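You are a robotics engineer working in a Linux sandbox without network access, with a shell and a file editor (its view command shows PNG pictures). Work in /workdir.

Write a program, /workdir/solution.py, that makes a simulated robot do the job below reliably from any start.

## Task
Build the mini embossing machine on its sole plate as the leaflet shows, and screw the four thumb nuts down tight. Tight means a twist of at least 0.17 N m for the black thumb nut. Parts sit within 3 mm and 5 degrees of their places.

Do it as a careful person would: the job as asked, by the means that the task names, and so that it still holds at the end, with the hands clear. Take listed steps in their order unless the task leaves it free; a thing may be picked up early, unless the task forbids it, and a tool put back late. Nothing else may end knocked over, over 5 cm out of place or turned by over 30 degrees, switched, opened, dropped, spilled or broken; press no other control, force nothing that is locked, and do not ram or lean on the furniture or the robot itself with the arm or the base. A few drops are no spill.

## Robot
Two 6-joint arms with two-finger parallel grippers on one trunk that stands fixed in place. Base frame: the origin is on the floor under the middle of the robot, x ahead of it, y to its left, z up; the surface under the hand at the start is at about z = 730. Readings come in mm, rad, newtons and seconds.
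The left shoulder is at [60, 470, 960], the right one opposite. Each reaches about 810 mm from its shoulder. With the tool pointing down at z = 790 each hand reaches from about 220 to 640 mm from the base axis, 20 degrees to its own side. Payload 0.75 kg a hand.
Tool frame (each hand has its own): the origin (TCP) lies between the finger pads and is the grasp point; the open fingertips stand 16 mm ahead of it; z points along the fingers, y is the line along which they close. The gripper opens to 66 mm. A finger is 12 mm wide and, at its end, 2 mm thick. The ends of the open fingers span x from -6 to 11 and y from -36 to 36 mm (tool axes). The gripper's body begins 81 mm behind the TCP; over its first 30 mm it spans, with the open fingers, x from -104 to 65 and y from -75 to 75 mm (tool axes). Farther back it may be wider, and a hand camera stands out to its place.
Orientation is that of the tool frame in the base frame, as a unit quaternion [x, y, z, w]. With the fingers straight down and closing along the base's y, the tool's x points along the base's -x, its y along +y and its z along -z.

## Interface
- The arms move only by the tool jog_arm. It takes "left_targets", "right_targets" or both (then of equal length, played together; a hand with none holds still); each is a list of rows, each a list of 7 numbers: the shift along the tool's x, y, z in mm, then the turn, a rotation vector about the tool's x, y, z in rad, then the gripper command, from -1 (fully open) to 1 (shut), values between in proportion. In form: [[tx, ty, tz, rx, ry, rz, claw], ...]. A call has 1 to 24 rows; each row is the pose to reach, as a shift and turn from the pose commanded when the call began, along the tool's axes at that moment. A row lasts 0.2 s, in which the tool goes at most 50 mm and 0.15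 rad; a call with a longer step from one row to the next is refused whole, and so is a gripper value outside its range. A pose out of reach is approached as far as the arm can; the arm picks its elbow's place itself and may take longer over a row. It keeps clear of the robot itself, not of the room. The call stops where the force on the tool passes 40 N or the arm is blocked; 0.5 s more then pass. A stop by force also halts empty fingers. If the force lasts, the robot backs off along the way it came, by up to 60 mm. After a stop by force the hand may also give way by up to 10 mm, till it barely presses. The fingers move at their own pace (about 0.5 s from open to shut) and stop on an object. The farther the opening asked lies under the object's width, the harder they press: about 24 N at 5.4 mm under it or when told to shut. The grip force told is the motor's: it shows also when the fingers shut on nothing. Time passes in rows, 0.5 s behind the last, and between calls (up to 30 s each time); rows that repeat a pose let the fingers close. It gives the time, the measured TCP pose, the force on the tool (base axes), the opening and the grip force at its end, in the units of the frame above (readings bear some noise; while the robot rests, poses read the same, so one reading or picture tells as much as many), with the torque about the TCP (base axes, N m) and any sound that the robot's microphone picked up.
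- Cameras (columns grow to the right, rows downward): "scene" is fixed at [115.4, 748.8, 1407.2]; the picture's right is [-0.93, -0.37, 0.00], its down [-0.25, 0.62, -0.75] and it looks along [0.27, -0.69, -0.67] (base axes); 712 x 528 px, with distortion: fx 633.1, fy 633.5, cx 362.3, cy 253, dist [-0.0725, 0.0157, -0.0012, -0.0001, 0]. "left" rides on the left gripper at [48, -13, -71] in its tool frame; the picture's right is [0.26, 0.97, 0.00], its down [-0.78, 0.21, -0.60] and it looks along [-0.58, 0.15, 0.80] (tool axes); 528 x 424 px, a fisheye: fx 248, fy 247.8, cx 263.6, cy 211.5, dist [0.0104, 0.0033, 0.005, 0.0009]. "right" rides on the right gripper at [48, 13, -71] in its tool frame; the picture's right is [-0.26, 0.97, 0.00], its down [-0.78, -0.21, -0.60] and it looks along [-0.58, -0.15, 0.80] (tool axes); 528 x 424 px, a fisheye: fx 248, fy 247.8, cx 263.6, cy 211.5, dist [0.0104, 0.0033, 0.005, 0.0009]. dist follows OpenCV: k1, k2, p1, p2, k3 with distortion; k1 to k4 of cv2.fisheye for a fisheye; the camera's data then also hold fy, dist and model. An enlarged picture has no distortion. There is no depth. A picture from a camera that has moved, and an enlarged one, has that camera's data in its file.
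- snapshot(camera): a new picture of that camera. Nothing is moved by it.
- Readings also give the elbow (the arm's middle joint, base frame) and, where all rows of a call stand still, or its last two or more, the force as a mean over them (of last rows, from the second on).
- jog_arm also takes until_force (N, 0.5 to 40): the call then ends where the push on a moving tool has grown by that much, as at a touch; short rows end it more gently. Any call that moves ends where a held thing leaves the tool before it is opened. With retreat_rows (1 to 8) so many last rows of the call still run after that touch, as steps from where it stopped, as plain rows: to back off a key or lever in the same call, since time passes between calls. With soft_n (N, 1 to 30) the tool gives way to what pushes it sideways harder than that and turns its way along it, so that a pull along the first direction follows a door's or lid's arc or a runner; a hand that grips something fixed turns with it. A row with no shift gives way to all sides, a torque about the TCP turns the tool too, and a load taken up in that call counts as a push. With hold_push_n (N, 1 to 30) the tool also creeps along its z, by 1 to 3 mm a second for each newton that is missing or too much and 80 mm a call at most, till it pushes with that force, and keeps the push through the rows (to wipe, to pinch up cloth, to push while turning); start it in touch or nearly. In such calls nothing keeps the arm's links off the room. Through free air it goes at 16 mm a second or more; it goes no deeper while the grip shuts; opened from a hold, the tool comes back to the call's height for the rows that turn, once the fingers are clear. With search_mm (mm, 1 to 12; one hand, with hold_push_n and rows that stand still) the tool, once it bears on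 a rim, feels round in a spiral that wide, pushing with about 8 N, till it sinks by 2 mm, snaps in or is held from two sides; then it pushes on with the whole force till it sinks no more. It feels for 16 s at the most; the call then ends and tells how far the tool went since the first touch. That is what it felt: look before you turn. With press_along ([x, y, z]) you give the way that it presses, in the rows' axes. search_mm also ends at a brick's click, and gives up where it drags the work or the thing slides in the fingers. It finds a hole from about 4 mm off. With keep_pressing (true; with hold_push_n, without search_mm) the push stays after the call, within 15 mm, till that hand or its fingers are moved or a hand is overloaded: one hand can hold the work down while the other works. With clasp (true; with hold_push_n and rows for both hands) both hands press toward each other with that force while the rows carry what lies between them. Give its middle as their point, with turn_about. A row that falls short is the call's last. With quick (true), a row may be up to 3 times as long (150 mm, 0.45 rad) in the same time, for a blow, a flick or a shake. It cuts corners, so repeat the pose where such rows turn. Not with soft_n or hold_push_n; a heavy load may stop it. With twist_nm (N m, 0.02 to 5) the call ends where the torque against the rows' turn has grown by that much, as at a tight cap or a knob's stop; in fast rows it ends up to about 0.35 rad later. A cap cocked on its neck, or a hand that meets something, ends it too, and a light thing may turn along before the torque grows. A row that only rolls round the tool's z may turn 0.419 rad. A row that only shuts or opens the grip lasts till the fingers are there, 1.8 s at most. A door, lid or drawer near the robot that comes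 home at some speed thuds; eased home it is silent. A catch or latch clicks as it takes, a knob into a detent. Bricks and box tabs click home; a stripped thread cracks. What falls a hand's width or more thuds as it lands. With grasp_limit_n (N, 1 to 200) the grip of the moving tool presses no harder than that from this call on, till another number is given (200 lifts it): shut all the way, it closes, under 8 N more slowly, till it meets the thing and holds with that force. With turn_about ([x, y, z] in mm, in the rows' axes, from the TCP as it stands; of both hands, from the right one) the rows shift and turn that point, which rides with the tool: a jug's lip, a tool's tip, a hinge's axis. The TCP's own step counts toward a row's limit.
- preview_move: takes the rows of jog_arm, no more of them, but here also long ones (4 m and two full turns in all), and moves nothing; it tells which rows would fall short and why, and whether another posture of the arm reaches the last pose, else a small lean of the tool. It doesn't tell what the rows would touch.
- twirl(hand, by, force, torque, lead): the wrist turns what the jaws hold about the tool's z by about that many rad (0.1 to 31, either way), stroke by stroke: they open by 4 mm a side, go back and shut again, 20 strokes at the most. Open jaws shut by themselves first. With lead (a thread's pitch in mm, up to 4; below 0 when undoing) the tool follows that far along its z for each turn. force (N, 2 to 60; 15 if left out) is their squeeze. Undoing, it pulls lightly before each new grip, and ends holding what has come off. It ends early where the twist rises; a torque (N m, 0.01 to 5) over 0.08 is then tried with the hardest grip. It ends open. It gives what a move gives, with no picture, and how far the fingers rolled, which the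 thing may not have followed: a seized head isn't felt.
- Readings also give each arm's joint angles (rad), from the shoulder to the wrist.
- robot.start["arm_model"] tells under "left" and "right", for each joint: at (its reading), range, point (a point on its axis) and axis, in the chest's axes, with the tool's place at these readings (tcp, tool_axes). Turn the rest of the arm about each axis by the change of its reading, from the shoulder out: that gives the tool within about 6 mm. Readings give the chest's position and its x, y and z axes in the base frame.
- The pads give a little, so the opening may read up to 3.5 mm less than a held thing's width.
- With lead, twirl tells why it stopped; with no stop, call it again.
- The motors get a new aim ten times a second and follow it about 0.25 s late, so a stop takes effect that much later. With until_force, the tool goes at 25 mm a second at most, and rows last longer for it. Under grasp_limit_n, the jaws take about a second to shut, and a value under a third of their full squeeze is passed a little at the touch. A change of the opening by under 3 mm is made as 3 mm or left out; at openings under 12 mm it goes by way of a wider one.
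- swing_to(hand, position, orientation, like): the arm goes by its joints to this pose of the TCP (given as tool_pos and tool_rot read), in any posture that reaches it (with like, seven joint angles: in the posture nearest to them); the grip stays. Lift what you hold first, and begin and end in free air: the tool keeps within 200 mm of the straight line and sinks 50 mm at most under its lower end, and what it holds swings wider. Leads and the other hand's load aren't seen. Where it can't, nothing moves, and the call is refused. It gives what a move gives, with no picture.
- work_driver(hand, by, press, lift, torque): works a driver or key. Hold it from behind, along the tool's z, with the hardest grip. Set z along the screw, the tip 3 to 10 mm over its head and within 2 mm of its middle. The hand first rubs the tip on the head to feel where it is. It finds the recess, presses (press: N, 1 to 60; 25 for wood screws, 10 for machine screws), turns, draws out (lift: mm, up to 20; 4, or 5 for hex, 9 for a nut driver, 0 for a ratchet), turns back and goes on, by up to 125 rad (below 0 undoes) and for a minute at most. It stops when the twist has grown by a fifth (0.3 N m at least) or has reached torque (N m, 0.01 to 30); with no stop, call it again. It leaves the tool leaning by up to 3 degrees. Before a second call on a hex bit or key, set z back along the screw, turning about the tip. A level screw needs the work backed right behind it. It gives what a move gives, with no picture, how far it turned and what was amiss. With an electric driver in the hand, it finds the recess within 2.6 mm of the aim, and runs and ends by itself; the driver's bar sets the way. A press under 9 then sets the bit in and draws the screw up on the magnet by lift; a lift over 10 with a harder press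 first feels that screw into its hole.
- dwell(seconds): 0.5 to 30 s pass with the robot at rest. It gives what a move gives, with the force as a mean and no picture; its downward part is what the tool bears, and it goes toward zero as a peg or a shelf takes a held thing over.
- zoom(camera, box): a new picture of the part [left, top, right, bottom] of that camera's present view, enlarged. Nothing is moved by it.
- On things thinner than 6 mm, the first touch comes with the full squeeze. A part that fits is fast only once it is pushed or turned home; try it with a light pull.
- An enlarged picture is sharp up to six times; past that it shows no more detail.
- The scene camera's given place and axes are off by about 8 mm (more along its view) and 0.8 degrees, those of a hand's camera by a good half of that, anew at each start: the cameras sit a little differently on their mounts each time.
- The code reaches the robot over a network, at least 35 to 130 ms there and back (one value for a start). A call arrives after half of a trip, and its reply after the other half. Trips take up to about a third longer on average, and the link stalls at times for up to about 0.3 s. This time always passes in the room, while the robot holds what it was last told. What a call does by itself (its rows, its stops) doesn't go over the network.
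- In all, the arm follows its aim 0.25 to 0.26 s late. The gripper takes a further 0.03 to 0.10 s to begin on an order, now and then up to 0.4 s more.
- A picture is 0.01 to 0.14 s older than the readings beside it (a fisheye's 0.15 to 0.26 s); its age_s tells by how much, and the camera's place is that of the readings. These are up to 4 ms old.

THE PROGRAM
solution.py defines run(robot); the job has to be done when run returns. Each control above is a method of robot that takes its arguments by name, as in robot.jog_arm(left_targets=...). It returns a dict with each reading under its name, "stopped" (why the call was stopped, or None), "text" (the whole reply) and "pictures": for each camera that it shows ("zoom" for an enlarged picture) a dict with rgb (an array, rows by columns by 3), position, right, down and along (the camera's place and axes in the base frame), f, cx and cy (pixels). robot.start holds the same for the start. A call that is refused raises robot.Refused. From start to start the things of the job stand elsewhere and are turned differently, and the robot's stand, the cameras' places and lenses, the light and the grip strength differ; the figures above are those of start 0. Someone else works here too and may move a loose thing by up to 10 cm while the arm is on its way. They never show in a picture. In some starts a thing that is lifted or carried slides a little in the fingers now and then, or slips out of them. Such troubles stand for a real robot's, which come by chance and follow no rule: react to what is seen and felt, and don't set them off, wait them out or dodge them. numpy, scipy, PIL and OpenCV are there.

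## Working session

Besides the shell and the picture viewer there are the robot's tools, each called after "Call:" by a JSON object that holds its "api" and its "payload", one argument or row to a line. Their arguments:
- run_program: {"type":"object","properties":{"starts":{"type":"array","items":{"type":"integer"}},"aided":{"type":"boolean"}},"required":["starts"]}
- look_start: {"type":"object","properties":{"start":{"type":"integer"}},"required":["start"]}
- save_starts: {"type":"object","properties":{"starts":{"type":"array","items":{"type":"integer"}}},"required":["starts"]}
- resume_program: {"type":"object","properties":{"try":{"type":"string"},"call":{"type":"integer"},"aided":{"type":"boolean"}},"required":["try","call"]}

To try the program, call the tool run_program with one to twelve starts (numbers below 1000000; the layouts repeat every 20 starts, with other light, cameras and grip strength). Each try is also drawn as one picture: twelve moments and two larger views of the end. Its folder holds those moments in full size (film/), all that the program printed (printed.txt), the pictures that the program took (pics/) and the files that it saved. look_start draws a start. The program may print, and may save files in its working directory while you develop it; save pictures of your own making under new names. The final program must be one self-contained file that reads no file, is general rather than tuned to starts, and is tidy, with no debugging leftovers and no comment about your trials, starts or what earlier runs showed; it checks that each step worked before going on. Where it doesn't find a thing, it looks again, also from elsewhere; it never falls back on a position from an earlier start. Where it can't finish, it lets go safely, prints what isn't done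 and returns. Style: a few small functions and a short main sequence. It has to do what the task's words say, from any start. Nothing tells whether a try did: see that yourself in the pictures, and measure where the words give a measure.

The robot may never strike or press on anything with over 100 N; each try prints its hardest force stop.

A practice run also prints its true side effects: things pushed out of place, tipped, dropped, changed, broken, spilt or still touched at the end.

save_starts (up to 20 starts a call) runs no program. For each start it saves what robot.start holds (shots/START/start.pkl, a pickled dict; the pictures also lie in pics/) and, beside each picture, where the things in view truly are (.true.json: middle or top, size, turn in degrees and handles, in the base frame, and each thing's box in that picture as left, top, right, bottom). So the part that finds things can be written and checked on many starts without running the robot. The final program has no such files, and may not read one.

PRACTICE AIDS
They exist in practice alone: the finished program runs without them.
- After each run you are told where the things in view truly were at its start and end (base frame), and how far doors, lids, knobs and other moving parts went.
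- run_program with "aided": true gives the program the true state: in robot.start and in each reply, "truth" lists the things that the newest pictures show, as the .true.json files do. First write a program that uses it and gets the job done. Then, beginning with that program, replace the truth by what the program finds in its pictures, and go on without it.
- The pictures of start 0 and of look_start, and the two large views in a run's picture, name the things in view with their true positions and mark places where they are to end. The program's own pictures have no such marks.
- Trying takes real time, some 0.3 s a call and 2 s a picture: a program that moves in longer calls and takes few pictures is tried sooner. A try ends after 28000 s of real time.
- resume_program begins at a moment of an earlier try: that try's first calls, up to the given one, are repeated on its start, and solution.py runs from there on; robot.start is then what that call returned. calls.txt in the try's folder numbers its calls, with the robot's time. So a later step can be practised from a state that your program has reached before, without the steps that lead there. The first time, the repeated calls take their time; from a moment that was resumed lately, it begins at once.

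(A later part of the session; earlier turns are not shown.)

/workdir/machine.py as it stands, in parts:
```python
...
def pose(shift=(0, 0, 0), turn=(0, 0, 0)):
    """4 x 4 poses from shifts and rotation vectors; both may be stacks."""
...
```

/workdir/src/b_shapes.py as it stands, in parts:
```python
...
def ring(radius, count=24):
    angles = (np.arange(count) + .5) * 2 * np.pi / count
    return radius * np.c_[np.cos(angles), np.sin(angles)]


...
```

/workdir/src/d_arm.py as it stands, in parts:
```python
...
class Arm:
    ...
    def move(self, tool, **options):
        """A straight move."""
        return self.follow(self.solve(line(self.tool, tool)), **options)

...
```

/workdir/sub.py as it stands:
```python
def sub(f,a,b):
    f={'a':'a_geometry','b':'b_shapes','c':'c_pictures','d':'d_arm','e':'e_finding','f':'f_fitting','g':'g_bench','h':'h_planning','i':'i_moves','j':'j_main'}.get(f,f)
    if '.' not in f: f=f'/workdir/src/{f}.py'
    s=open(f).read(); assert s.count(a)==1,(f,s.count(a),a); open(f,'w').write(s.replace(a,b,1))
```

```bash
cd /workdir; python3 - <<'EOF'
from sub import sub
sub('i',"arm.move(pose(12 * Z) @ arm.tool, pace=6)","arm.move(pose(14 * Z) @ arm.tool, pace=6)")
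sub('i',"ring(1.3, 5)","ring(2, 5)")
EOF
r(){ awk -F'[][ ]' -v a=$2 -v b=$3 '$2>=a && $2<=b' runs/$1/log.txt | grep -v 'jog\|checkpoint' | cut -c1-150; echo; }; r 028_start96 490 590; r 028_start98 225 300; r 028_start98 520 610; r 028_start84 270 330
```

```text
[495 t=671]  lower False [ 0.4 -1.4 37.7]
[496 t=692]  FELT ['the left tool went since the first touch: [-1.2, 1.8, -1.8]']
[497 t=692]  held [ 0.8  0.1  0.3  0.4 -2.5 -0. ] share 0.93
[497 t=692]  insert True [ 1.3 -0.  -0.7  1.  -1.1 -0.2]
[502 t=697]  inspect [ 1.4 -2.2 -0.2 -3.7 -1.4 -0.4] share 0.89
[502 t=697] PICK orange bearing block [-12. 284.  10.] share 0.96 tilt 1 ('left', 'lean', 46, 'w', 14.0, 'open', 32.0, 'cost', 5.0, 'seat', 'skew', 0)
[506 t=703]  confirm [ 0.4 -0.9  1.8 -0.2 -1.  -0.1] share 0.95
[515 t=713]  held [ 0.2 -0.3  0.2  0.1 -0.4 -0.3] share 0.95
[515 t=713] PUT (array([  0., -46.,  72.]), 'lean', 46, 'seat')
[519 t=719]  held [ 0.2 -0.  -0.  -0.  -0.  -0. ] share 0.95
[524 t=725]  lower False [-0.4 -3.2 37.7]
[525 t=739]  FELT ['the left tool went since the first touch: [-7.0, -10.3, -44.6]']
[526 t=739]  held [-2.5 -0.5  6.5 -0.2 11.7  0.7] share 0.89
[526 t=739]  insert False [ 2.6 13.9  4.2  0.5 19.  -0.1]
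[528 t=741]  held [ 0.   0.2 -0.1  0.4 -0.1  0.1] share 0.87
[528 t=741] PUT (array([-145.,    0.,    0.]), 'lean', 34, 'stop')
[532 t=746]  held [-0.5 -0.2 -0.1 -0.3  0.3 -0.2] share 0.91
[535 t=750]  lower True [ 0.3 -0.   0.7]
[538 t=755] PICK orange bearing block [-145.    0.   12.] share 1.00 tilt 0 ('right', 'lean', 22, 'w', 14.0, 'open', 32.0, 'cost', 2.1, 'seat', 'skew'
[544 t=769] SAY Trying again: the orange bearing block is not where it was seen.
[544 t=769] PICK orange bearing block [-146.   -1.   11.] share 1.00 tilt 178 ('left', 'lean', 40, 'w', 14.0, 'open', 32.0, 'cost', 14.5, 'stop', 'ske
[549 t=780] SAY Trying again: the orange bearing block is not where it was seen.
[549 t=780] PICK orange bearing block [-144.   -1.   12.] share 1.00 tilt 0 ('right', 'lean', 23, 'w', 14.0, 'open', 32.0, 'cost', 2.5, 'seat', 'skew'
[554 t=791]  confirm [ 0.6 -0.1 -0.4 -0.1 -0.  -0.1] share 0.91
[564 t=803]  held [-1.  -0.1 -0.5 -0.3  0.2 -0.9] share 0.89
[564 t=803] PUT (array([  0., -46.,  72.]), 'lean', 22, 'seat')
[568 t=807]  held [-0.   0.2 -0.4  0.1 -0.3 -0. ] share 0.89
[575 t=814]  lower False [ 1.1  1.6 37.3]
[576 t=824]  FELT ['the right tool went since the first touch: [-1.2, -1.1, -38.2]']
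[577 t=824]  held [ 0.7 -0.1  0.4  0.3 -0.8  0.6] share 0.90
[577 t=824]  insert True [ 0.5 -0.5 -0.4 -0.1 -0.2  0.7]
[582 t=828]  inspect [-0.  -0.8 -0.3  0.1  0.9  1.2] share 0.93
[582 t=828] PICK hood [ -99. -176.   20.] share 0.90 tilt 0 ('right', 'lean', 38, 'w', 12.0, 'open', 30.0, 'cost', 2.8, 'seat', 'skew', 0)
[586 t=834]  confirm [-0.6  0.7  0.2  0.7 -0.2  0. ] share 0.91

[226 t=294]  held [ 2.2 -0.3  1.6 -0.2  0.  -0.5] share 0.60
[226 t=294] PUT (array([-41.,   0.,  10.]), 'lean', 46, 'seat')
[231 t=303]  held [ 1.2 -0.3  0.3 -0.1 -0.9  0.1] share 0.56
[234 t=308]  lower False [ 1.7 -2.6  9.9]
[235 t=312]  FELT ['the left tool went since the first touch: [-1.9, 0.9, -6.6]']
[236 t=312]  held [  1.    0.5  -1.6  -0.2 -10.8   0.1] share 0.68
[236 t=312]  insert False [ 0.7  2.2  1.7 -0.2 -9.6  0.1]
[238 t=315]  held [  5.1   0.3  -4.9  -0.3 -19.4  -0.2] share 0.58
[238 t=315] PUT (array([-132.,   -8.,   28.]), 'lean', 13, 'stop')
[243 t=325]  held [-2.7 -0.7  6.8  0.4 20.8  0.4] share 0.65
[243 t=325] PUT (array([-41.,   0.,  10.]), 'lean', 56, 'seat')
[248 t=336]  held [-1.   0.6 -1.7  0.  -3.5 -0.2] share 0.60
[255 t=344]  lower False [ 1.6 -1.   5.5]
[256 t=352]  FELT ['the left tool went since the first touch: [5.7, -0.4, -5.2]']
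[257 t=352]  held [  8.1  -0.9   4.3  -0.4 -11.1  -0.4] share 0.83
[257 t=352]  insert False [ 0.   1.1  4.7  0.1 -9.7 -0.8]
[259 t=355]  held [-0.3 -0.   0.2  0.   0.4 -0. ] share 0.72
[259 t=355] PUT (array([-41.,   0.,  20.]), 'lean', 70, 'seat')
[263 t=357]  held [-0.1 -0.1  0.1  0.   0.4  0. ] share 0.75
[268 t=363]  lower True [ 0.4  0.  -2.2]
[269 t=376]  FELT []
[270 t=376]  held [ 0.1  0.  -0.1  0.2 -0.1  0.3] share 0.73
[270 t=376]  insert False [-1.7  3.3 -0.8  1.2  0.2  0.1]
[272 t=379]  held [-0.   0.   0.1 -0.2  0.1 -0.3] share 0.80
[272 t=379] PUT (array([-132.,   -8.,   28.]), 'lean', 20, 'stop')
[277 t=389]  held [-0.4 -0.2  0.2  0.   1.4  0.4] share 0.75
[281 t=394]  lower True [ 0.2 -0.1  1.3]
[284 t=398] PICK feed bed [-145.    0.   28.] share 1.00 tilt 90 ('right', 'lean', 38, 'w', 58.0, 'open', 66.0, 'cost', 4.2, 'seat', 'skew', 0)
[289 t=405]  confirm [ 0.6  0.9  1.   0.1 -0.5 -0.1] share 0.66
[299 t=417]  held [ 0.5  0.5  0.4 -0.   0.3 -0. ] share 0.78
[299 t=417] PUT (array([-41.,   0.,  10.]), 'lean', 52, 'seat')

[521 t=747]  lower True [-0.  -0.2  0.2]
[521 t=747]  insert True [ 0.   0.3  0.2  0.1  0.  -0.1]
[529 t=754]  inspect [ 2.2 -1.3 -0.8 -0.5 -2.1 -0.1] share 0.92
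[529 t=754] PICK orange bearing block [ 95. 207.  10.] share 0.91 tilt 1 ('left', 'lean', 16, 'w', 14.0, 'open', 32.0, 'cost', 7.6, 'stop', 'skew', 0)
[534 t=764]  confirm [-1.6 -0.1  2.8  0.4  0.5 -0.2] share 0.92
[541 t=772]  held [-1.  -0.4  0.1 -0.3  0.3 -0.3] share 0.83
[541 t=772] PUT (array([-145.,    0.,    0.]), 'lean', 15, 'stop')
[545 t=781] SAY Trying again: the orange bearing block slipped out of the fingers.
[545 t=781] scan [ 58. 186.] orange bearing block
[548 t=785] PICK orange bearing block [ 53. 225.  12.] share 0.73 tilt 0 ('left', 'lean', 8, 'w', 14.0, 'open', 32.0, 'cost', 7.6, 'stop', 'skew', 0)
[553 t=795]  confirm [-0.2 -1.2  0.1 -0.  -0.  -0. ] share 0.91
[558 t=801]  held [-1.3 -0.4 -0.4  0.1  0.6 -0.1] share 0.87
[558 t=801] PUT (array([-145.,    0.,    0.]), 'lean', 7, 'stop')
[562 t=808]  held [ 0.2  0.   0.8 -0.1 -0.4  0.4] share 0.88
[566 t=812]  lower True [ 0.6 -0.4  0.6]
[569 t=816] PICK orange bearing block [-145.    0.   12.] share 1.00 tilt 0 ('right', 'lean', 15, 'w', 14.0, 'open', 32.0, 'cost', 1.7, 'seat', 'skew'
[574 t=824] SAY Trying again: the orange bearing block is not where it was seen.
[574 t=824] scan [-145.    0.] orange bearing block
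[578 t=833] PICK orange bearing block [-140.  -67.   12.] share 0.90 tilt 0 ('right', 'lean', 15, 'w', 14.0, 'open', 32.0, 'cost', 1.8, 'seat', 'skew'
[584 t=847]  confirm [ 0.  -1.8 -0.  -0.  -0.  -0.3] share 0.95
[594 t=859]  held [ 1.2 -1.8  0.3 -5.  -1.8  0.2] share 0.90
[594 t=859] PUT (array([  0., -46.,  78.]), 'lean', 18, 'seat')
[598 t=863]  held [ 0.1 -0.2 -0.2 -0.3 -0.1  0.2] share 0.90
[605 t=872]  lower True [-0.2  0.9  2.6]
[605 t=872]  insert True [ 0.1 -1.   2.6 -0.2  0.2  0.2]
[610 t=877]  inspect [ 0.8  0.9  0.  -0.6 -0.8  0.1] share 0.96
[610 t=877] PICK hood [ -99. -175.   20.] share 0.92 tilt 0 ('right', 'lean', 22, 'w', 12.0, 'open', 30.0, 'cost', 2.0, 'seat', 'skew', 0)

[271 t=387]  confirm [-0.9  0.3  0.5  0.  -0.  -0.2] share 0.83
[280 t=398]  held [ 0.7 -0.1  0.4  0.4 -0.1 -0.2] share 0.81
[280 t=398] PUT (array([-145.,    0.,    0.]), 'lean', 22, 'stop')
[284 t=406]  held [-0.  -0.  -0.1  0.  -0.  -0. ] share 0.84
[287 t=411]  lower True [ 1.  -0.1  0.4]
[290 t=415] PICK feed bed [-145.    0.   15.] share 1.00 tilt 0 ('right', 'lean', 22, 'w', 56.0, 'open', 66.0, 'cost', 8.8, 'seat', 'skew', 0)
[295 t=424]  confirm [-0.6  0.9  0.  -0.  -0.  -0.2] share 0.82
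[302 t=436] SAY Trying again: the fingers missed the feed bed.
[302 t=436] scan [-145.    0.] feed bed
[307 t=443] scan [193.  12.] feed bed
[314 t=457] scan [-180   30] feed bed
[317 t=464] PICK feed bed [-130.   89.   15.] share 0.76 tilt 0 ('right', 'lean', 23, 'w', 56.0, 'open', 66.0, 'cost', 9.1, 'seat', 'skew', 0)
[322 t=475]  confirm [ 0.3  0.   0.2 -0.   0.1 -0. ] share 0.75
```

```bash
cd /workdir; for f in runs/02[578]*/log.txt; do awk '/PICK/{k=$4} /lower False/{s=$0; sub(/.*False/,"",s); l=s} /FELT/{s=$0; sub(/.*touch:/,"",s); f=s} /insert/{if(l!="") {print k, l, f, $4}; l=""}' $f; done | tr -d "[]'," | awk '{e=sqrt($2*$2+$3*$3); printf "%s e=%.1f dz=%s felt %s %s %s %s\n",$1,e,$4,$5,$6,$7,$8}' | sort -k2 | grep -v '^thumb' | awk '{print}' | column -c 200
```

```text
bash: column: command not found
```

```bash
cd /workdir; for f in runs/02[578]*/log.txt; do awk '/PICK/{k=$4} /lower False/{s=$0; sub(/.*False/,"",s); l=s} /FELT/{s=$0; sub(/.*touch:/,"",s); f=s} /insert/{if(l!="") {print k, l, f, (/True/?"ok":"XXX")}; l=""}' $f; done | tr -d "[]'," | awk '{e=sqrt($2*$2+$3*$3); printf "%s e=%.1f dz=%.0f f(%.0f %.0f %.0f) %s\n",substr($1,1,4),e,$4,$5,$6,$7,$8}' | sort -k2 | paste - - - ; for f in runs/02[578]*/log.txt; do grep -c 'insert' $f; done | paste -sd+ | bc
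```

```text
crea e=0.2 dz=37 f(0 -1 -59) ok	roll e=0.3 dz=5 f(1 2 -1) ok	teal e=0.3 dz=91 f(165 0 0) ok
hood e=0.5 dz=12 f(2 -1 -1) ok	teal e=0.5 dz=29 f(-2 3 -43) ok	teal e=0.5 dz=29 f(-3 4 -44) XXX
crea e=0.5 dz=36 f(0 -0 -8) ok	feed e=0.6 dz=8 f(-2 0 -6) ok	oran e=0.8 dz=31 f(-1 1 -39) ok
roll e=0.8 dz=5 f(0 5 -5) ok	teal e=0.8 dz=96 f(188 0 0) ok	thum e=0.9 dz=5 f(-2 -2 -2) XXX
hood e=1.0 dz=14 f(-2 -2 -2) ok	feed e=1.0 dz=6 f(-0 -0 -6) ok	roll e=1.0 dz=6 f(0 0 -1) ok
crea e=1.0 dz=80 f(0 0 -76) ok	oran e=1.1 dz=38 f(0 2 -39) ok	teal e=1.1 dz=68 f(-0 0 -30) ok
crea e=1.1 dz=80 f(-2 -2 -76) ok	oran e=1.2 dz=37 f(-0 0 -38) ok	feed e=1.2 dz=5 f(-5 4 -7) ok
hood e=1.2 dz=5 f(1 1 -1) ok	teal e=1.2 dz=87 f(208 0 0) ok	oran e=1.3 dz=31 f(-0 -1 -38) ok
feed e=1.3 dz=6 f(-2 2 -4) ok	crea e=1.3 dz=80 f(-1 1 -80) ok	oran e=1.4 dz=38 f(0 0 -38) ok
roll e=1.4 dz=6 f(1 1 -2) ok	crea e=1.4 dz=79 f(0 -0 -51) ok	crea e=1.4 dz=80 f(-4 1 -24) ok
oran e=1.5 dz=37 f(-0 0 -38) ok	oran e=1.5 dz=38 f(-1 2 -2) ok	plai e=1.5 dz=6 f(-0 0 -4) ok
feed e=1.5 dz=7 f(-0 -1 -7) ok	crea e=1.5 dz=80 f(0 -0 -60) ok	hood e=1.6 dz=11 f(-2 -2 -2) ok
teal e=1.6 dz=30 f(6 -8 -44) XXX	feed e=1.6 dz=7 f(-0 -0 -7) ok	hood e=1.7 dz=11 f(-0 2 -4) ok
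oran e=1.7 dz=38 f(-0 0 -38) ok	crea e=1.7 dz=81 f(-1 -3 -74) ok	teal e=1.7 dz=94 f(-1 -2 -77) ok
oran e=1.8 dz=34 f(-0 -0 -8) ok	plai e=1.8 dz=5 f(-2 -5 -1) ok	crea e=1.8 dz=80 f(-4 1 -48) ok
teal e=1.8 dz=95 f(-2 -2 -70) ok	oran e=1.9 dz=18 f(-2 -4 -33) ok	oran e=1.9 dz=37 f(-1 -1 -38) ok
feed e=1.9 dz=6 f(6 -0 -5) XXX	crea e=1.9 dz=81 f(-0 2 -59) ok	teal e=1.9 dz=88 f(-2 -4 -55) ok
roll e=2.0 dz=5 f(0 4 -6) ok	crea e=2.0 dz=80 f(-3 0 -81) ok	teal e=2.0 dz=94 f(-1 -2 -86) ok
teal e=2.0 dz=99 f(-0 -0 -13) ok	hood e=2.1 dz=14 f(-0 -4 -16) ok	hood e=2.1 dz=14 f(-1 -1 -15) ok
oran e=2.1 dz=33 f(-3 2 -39) ok	crea e=2.1 dz=80 f(-3 3 -57) ok	crea e=2.1 dz=80 f(-4 1 -18) XXX
teal e=2.1 dz=88 f(-2 -2 -87) ok	teal e=2.1 dz=88 f(-2 2 -81) ok	teal e=2.2 dz=100 f(-0 -2 -83) ok
feed e=2.2 dz=7 f(-0 1 -7) ok	feed e=2.2 dz=8 f(-3 -2 -8) ok	feed e=2.3 dz=6 f(0 -2 -2) ok
thum e=2.4 dz=4 f(-0 2 -4) XXX	plai e=2.4 dz=6 f(-3 -3 -5) ok	feed e=2.4 dz=7 f(-1 0 -7) ok
crea e=2.4 dz=81 f(-1 -1 -13) ok	oran e=2.5 dz=32 f(-1 2 -39) ok	roll e=2.5 dz=6 f(1 -0 -6) ok
crea e=2.5 dz=79 f(0 1 -63) ok	feed e=2.5 dz=8 f(-0 -2 -8) ok	feed e=2.5 dz=8 f(-1 1 -7) ok
roll e=2.5 dz=8 f(-2 -3 -4) ok	hood e=2.8 dz=14 f(-1 -1 -15) ok	roll e=2.9 dz=6 f(-1 1 -8) ok
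feed e=3.1 dz=10 f(-2 1 -7) XXX	feed e=3.1 dz=8 f(-2 5 -14) ok	oran e=3.2 dz=38 f(-7 -10 -45) XXX
feed e=3.2 dz=8 f(-4 2 -9) ok	crea e=3.2 dz=80 f(-4 1 -75) ok	crea e=3.3 dz=77 f(-1 2 -44) ok
crea e=3.3 dz=82 f(-3 3 -58) ok	roll e=3.4 dz=6 f(-1 -1 -6) ok	feed e=3.5 dz=8 f(-4 4 -8) ok
teal e=3.5 dz=94 f(-4 -2 -86) ok	hood e=3.6 dz=14 f(-2 -5 -15) ok	bash: bc: command not found
```

```bash
cd /workdir; for f in runs/028*/log.txt; do [ $f = runs/028_start87/log.txt ] && continue; echo -n "${f:9:7}"; tr -d '[]' < $f | awk '/STROKE/{printf " |%s%s/%s:", substr($4,1,1),$5,$7} /torque/{for(i=1;i<=NF;i++) if($i=="M") printf " %.2f",$(i+3)} /screwed/{s=$0; sub(/.*float64\(/,"",s); printf " %s %.1ft",(/True/?"T":"F"),s}'; echo; done; grep -m2 -h 'torque' runs/028_start80/log.txt | cut -c1-400
```

```text
start80 |r195/8: -0.34 -0.21 T 6.1t |l205/7: -0.16 -0.17 T 5.8t |r205/7: -0.25 -0.30 T 5.8t |l205/0: -0.13 -0.13 T 5.9t
start82 |r85/30: -0.20 -0.20 T 6.0t |l100/30: -0.27 -0.02 -0.19 -0.21 F 8.3t |l115/38: -0.33 F 2.6t |l80/22: -0.27 -0.22 T 0.6t |r130/30: -0.27 -0.33 T 5.9t |l130/15: -0.28 -0.20 -0.07 -0.16 -0.13 -0.08 T 8.2t
start84 |r165/15: -0.47 -0.32 -0.35 T 6.5t |r100/30: -0.28 -0.45 -0.40 T 6.6t |r205/7: -0.17 -0.33 T 5.9t |r140/22: -0.44 -0.12 -0.23 -0.25 -0.25 T 8.2t
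start85 |l130/22: -0.35 -0.43 T 5.9t |r120/30: -0.27 -0.35 T 5.9t |r165/15: -0.18 -0.25 T 5.8t |l205/8: -0.28 -0.33 T 5.9t
start90 |r105/38: -0.37 -0.19 -0.34 -0.21 F 8.3t |r90/30: -0.35 -0.15 T 0.2t |l100/30: -0.34 -0.23 -0.21 T 6.3t |r130/22: -0.38 -0.39 -0.39 -0.23 T 6.8t |l140/22: -0.40 -0.34 T 6.0t
start91 |r140/30: -0.32 -0.06 -0.15 -0.24 T 8.2t |l140/23: -0.32 -0.23 -0.28 -0.22 -0.30 T 7.7t |r205/8: -0.30 -0.18 -0.23 T 6.5t |l205/7: -0.20 -0.14 T 5.9t
start94 |r95/30: -0.36 -0.26 T 5.9t |l105/38: -0.45 -0.45 -0.51 -0.54 -0.40 T 7.3t |r135/22: -0.27 -0.34 T 6.1t |l130/22: -0.33 -0.41 T 5.9t
start96 |r105/38: -0.37 -0.33 -0.38 T 6.8t |l100/30: -0.43 -0.24 T 5.9t |r135/30: -0.51 -0.17 T 6.2t |l140/22: -0.25 -0.27 T 5.9t
start98 |r130/30: -0.11 F 8.4t |r115/22: -0.19 -0.21 -0.17 -0.21 -0.12 T 1.5t |r70/37: -0.10 -0.18 -0.18 -0.32 T 6.5t |r195/8: -0.16 -0.23 -0.21 T 6.7t |l110/38: -0.18 -0.35 -0.30 T 7.0t
[596 t=970]    jog r 21 tip [ 27.3 -46.1 118.2] lean 7 w 22.7 F [-16.2 -16.9  -6.5] M [ 0.32 -0.17 -0.34] stopped in row 4 (right hand): the torque grew by the amount asked; the commanded pose is now the measured one
[600 t=976]    jog r 21 tip [ 27.2 -45.6 119.7] lean 7 w 22.7 F [-16.9 -17.5  -1.3] M [ 0.31 -0.18 -0.21] stopped in row 5 (right hand): the torque grew by the amount asked; the commanded pose is now the measured one
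```

```bash
cd /workdir; ls; wc -l src/*.py; cat solution.py; cat dev.py; cat devrun.py
```

```text
__pycache__
core0.py
dev.py
devrun.py
exphelp.py
explib.py
machine.py
mock.py
pics
plot.py
runs
shots
show.py
solution.py
src
start0
sub.py
t1.py
t10.py
t11.py
t12.py
t13.py
t14.py
t2.py
t20.py
t21.py
t22.py
t23.py
t24.py
t25.py
t26.py
t27.py
t28.py
t29.py
t3.py
t30.py
t31.py
t32.py
t33.py
t34.py
t35.py
t36.py
t37.py
t38.py
t39.py
t4.py
t40.py
t41.py
t42.py
t43.py
t44.py
t45.py
t46.py
t47.py
t48.py
t49.py
t5.py
t50.py
t51.py
t52.py
t6.py
t60.py
t61.py
t7.py
t8.py
t9.py
tmp
tools_montage.py
vis0.py
   77 src/a_geometry.py
  175 src/b_shapes.py
  146 src/c_pictures.py
  272 src/d_arm.py
   56 src/e_finding.py
  178 src/f_fitting.py
  140 src/g_bench.py
  234 src/h_planning.py
  339 src/i_moves.py
   13 src/j_main.py
 1630 total
import sys; sys.path.insert(0,'/workdir')
from devrun import *
run=full(seconds=9000)
import numpy as np,pickle
np.set_printoptions(precision=2,suppress=True,linewidth=200)
import glob
def source(): return ''.join(open(f).read() for f in sorted(glob.glob('/workdir/src/*.py')))
def load():
    import types,sys
    open('/workdir/machine.py','w').write(source()); sys.modules.pop('machine',None)
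    import machine; return machine
class Fake:
    def __init__(s,n): s.start=pickle.load(open(f'/workdir/shots/{n}/start.pkl','rb'))


import json,cv2,os,time,signal,traceback
class Proxy:
    """counts calls, so that logged pictures can be matched with pics/NNN_*.png"""
    def __init__(s,robot): s.r=robot; s.start=robot.start; s.Refused=robot.Refused; s.n=0; s.t=0; s.last=robot.start
    def __getattr__(s,name):
        def f(**kw):
            s.n+=1; out=getattr(s.r,name)(**kw); s.t=out.get('time_s',s.t); s.last=out; return out
        return f
PICS=[]; TAG=['']; CTRL=[]
def hook(m,robot,seconds):
    def stop(*a): raise SystemExit('watchdog')
    signal.signal(signal.SIGALRM,stop); signal.alarm(seconds)
    P=Proxy(robot)
    for name in ('snapshot','zoom'):
        def wrap(f,name=name):
            def g(arm,*a,**k):
                p=f(arm,*a,**k); p.n=P.n; p.file=f'{P.n:03d}_{"zoom" if name=="zoom" else arm.side}'
                PICS.append(dict(file=p.file,side=arm.side,tag=TAG[0],camera=p.camera,opening=arm.width,tool=arm.tool,joints=arm.joints,ref=__import__('weakref').ref(p))); return p
            return g
        setattr(m.Arm,name,wrap(getattr(m.Arm,name)))
    look=m.Arm.look
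    def look2(arm):
        p=look(arm); PICS[-1].update(camera=p.camera,tool=arm.tool); return p
    m.Arm.look=look2
    return P
def save(**extra): pickle.dump(dict(pics=[{k:v for k,v in p.items() if k!='ref'} for p in PICS],ctrl=CTRL,**extra),open('log.pkl','wb'))
def log(run):
    L=pickle.load(open(f'/workdir/runs/{run}/log.pkl','rb'))
    files=sorted([f[:-5] for f in glob.glob(f'/workdir/runs/{run}/pics/*.json') if '/000_' not in f and '.true' not in f],key=lambda f:int(f.split('/')[-1].split('_')[0]))
    assert len(files)>=len(L['pics']),(len(files),len(L['pics']))
    for e,f in zip(L['pics'],files[len(files)-len(L['pics']):]): e['path']=f; e['run']=run
    return L
def picture(m,e):
    f=e['path']; d=json.load(open(f+'.json')); d['rgb']=cv2.imread(f+'.png')[:,:,::-1].copy()
    p=m.Picture(d,e['camera']); p.entry=e; p.blockers=[(sh,e['tool']@m.pose(sg*e['opening']/2*m.Y)) for sg,sh in m.FINGERS.items()]; return p
def checkpoint(robot,name,state):
    import copyreg
    class P(pickle.Pickler):
        def persistent_id(s,o): return 'robot' if isinstance(o,Proxy) else None
    with open(f'state_{robot.n}.pkl','wb') as f: P(f).dump(state)
    print(f'[checkpoint {name}: call {robot.n}, t={robot.t:.0f}]')
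def restore(robot,run,call):
    class U(pickle.Unpickler):
        def persistent_load(s,i): return robot
    robot.n=call
    return U(open(f'/workdir/runs/{run}/state_{call}.pkl','rb')).load()
def things(n):
    from explib import true_plate
    out=[]
    for f in glob.glob(f'/workdir/shots/{n%20}/pics/*.true.json'):
        for t in json.load(open(f))['things']:
            if not any(o['name']==t['name'] and o['centre']==t['centre'] for o in out): out.append(t)
    for t in out: t['at']=np.array(t['centre'])-true_plate(n)
    return out
def draw(m,p,items,k=1,im=None,col=(0,0,255)):
    if im is None: im=cv2.resize(p.rgb[:,:,::-1],None,fx=k,fy=k,interpolation=cv2.INTER_CUBIC)
    for sh,T in items:
        i=sh.edges(m.apply(np.linalg.inv(T),p.camera[:3,3]))
        a,b=[(p.project(m.apply(T,sh.middles[i]+sg*sh.steps[i]*.3))+.5)*k-.5 for sg in(-1,1)]
        for u,v in zip(a,b):
            if np.abs(u).max()<5000 and np.abs(v).max()<5000: cv2.line(im,tuple((u*16).astype(int)),tuple((v*16).astype(int)),col,1,cv2.LINE_AA,4)
    return im
if __name__=='__main__': load()
"""helpers for dev solutions"""
import sys,os,time,traceback
import dev,machine as m,numpy as np
from machine import *
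from explib import start_no
NAME={'teal bearing block':TEAL,'cream bearing block':CREAM,'orange bearing block':ORANGE,'plain steel roller':PLAIN,'roller with crank':CRANKED,'cream feed bed':BED,'teal machine hood':HOOD,'black thumb nut':NUT}
def guarded(f,seconds=1500):
    def run(robot):
        robot=dev.hook(m,robot,seconds); t0=time.time(); dev.LOGF=open('log.txt','w',buffering=1); dev.ROBOT=robot
        try: f(robot)
        except BaseException as e:
            dev.LOGF.write(traceback.format_exc()); print('EXC',repr(e)[:150])
        finally:
            dev.save(); print('real',round(time.time()-t0),'cpu',round(time.process_time()))
    return run
def compare(b,n):
    out=[]; tr=[t for t in dev.things(n) if t['name'] in NAME]
    for p in b.loose:
        c=[t for t in tr if NAME[t['name']] is p.kind]; tilt=np.degrees(np.arccos(p.place[2,2].clip(-1,1)))
        if not c: continue
        t=min(c,key=lambda t:norm(t['at']-p.middle)); d=norm(t['at']-p.middle)
        if d>4 or p.share<.68 or min(abs(tilt-t['tilt']),abs(180-tilt-t['tilt']) if p.kind in(CREAM,) else 99)>7 and p.kind is not PLAIN: out.append(f'{p.kind.name[:6]} {p.share:.2f} d{d:.0f} tilt {tilt:.0f}/{t["tilt"]}')
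    return len(b.loose),out

def note(*a):
    dev.LOGF.write(f'[{dev.ROBOT.n} t={dev.ROBOT.t:.0f}] '+' '.join(str(x) for x in a)+'\n')
def v6(T): v=vector(T); return np.r_[v[:3],np.degrees(v[3:])].round(1)
def lean(T): return round(float(np.degrees(np.arccos(-T[2,2].clip(-1,1)))))
def instrument():
    import builtins
    def wrap(o,name,after=None,before=None):
        f=getattr(o,name)
        def g(*a,**k):
            if before: before(*a,**k)
            r=f(*a,**k)
            if after: after(r,*a,**k)
            return r
        setattr(o,name,g)
    def jog(r,arm,rows,**k):
        dev.ROBOT.grip=dev.ROBOT.last[arm.side+'_grasp_force']; t=dev.ROBOT.last.get('text',''); snd=[l for l in t.split('\n') if any(w in l.lower() for w in('sound','heard','thud','crack','click','short'))]
        note('   jog',arm.side[0],len(rows),'tip',apply(arm.tool,PAD).round(1),'lean',lean(arm.tool),'w',arm.width,'F',arm.force,'M',arm.moment,arm.stopped or '',*snd)
    wrap(m.Arm,'jog',jog)
    def fol(r,arm,path,pace=40,**k): dev.CTRL.append((dev.ROBOT.n,arm.side,bool(r),pace,arm.opening,*arm.before,path[-1].copy(),arm.joints.copy(),arm.play.copy(),len(path)))
    wrap(m.Arm,'follow',fol,lambda arm,*a,**k:setattr(arm,'before',(arm.joints.copy(),arm.play.copy())))
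    def fit(r,p,shape,start,*a,**k):
        for e in dev.PICS[-3:]:
            if e['ref']() is p and r.evidence>e.get('evidence',-1e9): e.update(evidence=r.evidence,share=r.share,place=r.place,kind=[k for k in KINDS if k.shape is shape][:1])
    wrap(m,'fit',fit)
    wrap(m,'plan_pick',lambda r,b,part,seats: note('PICK',part.kind.name,part.middle.round(),f'share {part.share:.2f} tilt',lean(-part.place),r and (r[0].side,'lean',lean(r[1].tool),'w',float(r[3]),'open',float(r[1].opening),'cost',round(float(b.dev[0]),1),'seat' if b.dev[1].seat is not None else 'stop','skew',round(float(tilt(part.kind,r[1].place,part.place))))),lambda *a:dev.TAG.__setitem__(0,'confirm'))
    wrap(m,'plan_put',lambda r,*a: note('PUT',r and (r.place[:3,3].round(),'lean',lean(r.tool),'seat' if r.seat is not None else 'stop')))
    wrap(m,'confirm',lambda r,b,arm,part: note(' confirm',v6(inv(part.place)@r.place),f"share {dev.PICS[-1]['share']:.2f}"))
    wrap(m.Carry,'measure',lambda r,c,g: note(' held',v6(inv(g[0])@c.held),f"share {dev.PICS[-1].get('share',0):.2f}"),lambda *a:dev.TAG.__setitem__(0,'held'))
    wrap(m,'inspect',lambda r,b,arm,kind,place: note(' inspect',v6(inv(place)@r.place),f'share {r.share:.2f}'),lambda *a:dev.TAG.__setitem__(0,'inspect'))
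    wrap(m,'lower',lambda r,arm,tool: note(' lower',r,(arm.tool[:3,3]-tool[:3,3]).round(1)))
    wrap(m.Carry,'insert',lambda r,c,hold: note(' insert',r,v6(inv(hold.place)@c.arm.tool@c.held)))
    wrap(m.Arm,'feel_down',lambda r,arm: note(' FELT',[l for l in dev.ROBOT.last['text'].split('\n') if 'first touch' in l]))
    wrap(m.Carry,'start_thread',lambda r,c,hold: note(' THREAD',r,(c.arm.tool@c.held)[:3,3].round(1)))
    wrap(m,'screw_down',lambda r,*a: note(' screwed',r[1:]))
    wrap(m,'plan_stroke',lambda r,*a: note('STROKE',r[0].side,5*len(r[1])-5,'lean',lean(r[1][0])))
    wrap(m.Bench,'scan',None,lambda b,spot,*a,**k:(dev.TAG.__setitem__(0,'scan'),note('scan',np.round(spot),*[x.name for x in (a[0] if a else [])])))
    def mark(b,*a):
        pr=builtins.print; builtins.print=note
        try: dev.checkpoint(dev.ROBOT,'',b); dev.save()
        finally: builtins.print=pr
    wrap(m,'move_part',None,mark)
    wrap(m.Bench,'survey',lambda r,b: note('SURVEY',*compare(b,start_no())))
    def say(*a):
        note('SAY',*a)
        if not a[0].startswith('Trying'): print(*a)
    m.print=say
def probe(bench,seat):
    arm,stroke=m.plan_stroke(bench,seat); k0=max(len(stroke)//2-6,0)
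    hold=Hold(stroke[k0],STROKE_OPENING,None,None); above,near=way_in(arm,hold,bench.obstacles())
    bench.use(arm).travel(above); arm.look(); arm.opening=STROKE_OPENING
    arm.follow(arm.solve(np.vstack([line(arm.tool,near),line(near,hold.tool)])),pace=10); arm.settle(hold.tool,within=1.2); arm.grip(0)
    from explib import true_plate
    out=[]
    for k in range(k0,min(k0+13,len(stroke))):
        arm.follow(arm.solve(stroke[k:k+1])); mz=arm.moment[2]
        arm.snapshot(); t=[t for t in dev.ROBOT.last.get('truth',[]) if 'nut' in t['name'] and norm(np.array(t['centre'][:2])-true_plate()[:2]-seat[:2,3])<8]
        out.append(f"{mz:.2f}/{t[0]['yaw'] if t else 0:.0f}")
    note('PROBE',seat[:2,3],'lean',lean(arm.tool),'grip',dev.ROBOT.grip,*out)
    withdraw(bench,arm,STROKE_OPENING,Part(NUT,seat))
def full(resume=None,seconds=4500,upto=None,probing=False,screw=True):
    def f(robot):
        instrument()
        if probing:
            tg=m.tighten
            def tighten(b,seat): tg(b,seat); probe(b,seat)
            m.tighten=tighten
        if not screw: m.tighten=lambda *a:None
        if upto: m.LEAFLET=m.LEAFLET[:upto]
        if resume:
            b=dev.restore(robot,*(resume[start_no()] if isinstance(resume,dict) else resume))
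            for a in b.arms: a.update(robot.start) if a.side+'_tool_pos' in robot.start else None
            b.survey=lambda:None; cls=m.Bench; m.Bench=lambda r:b; b.__class__=cls
            del b.survey; cls.survey=lambda s:None
        m.run(robot); note('END'); print('sim',round(robot.t))
    return guarded(f,seconds)
```

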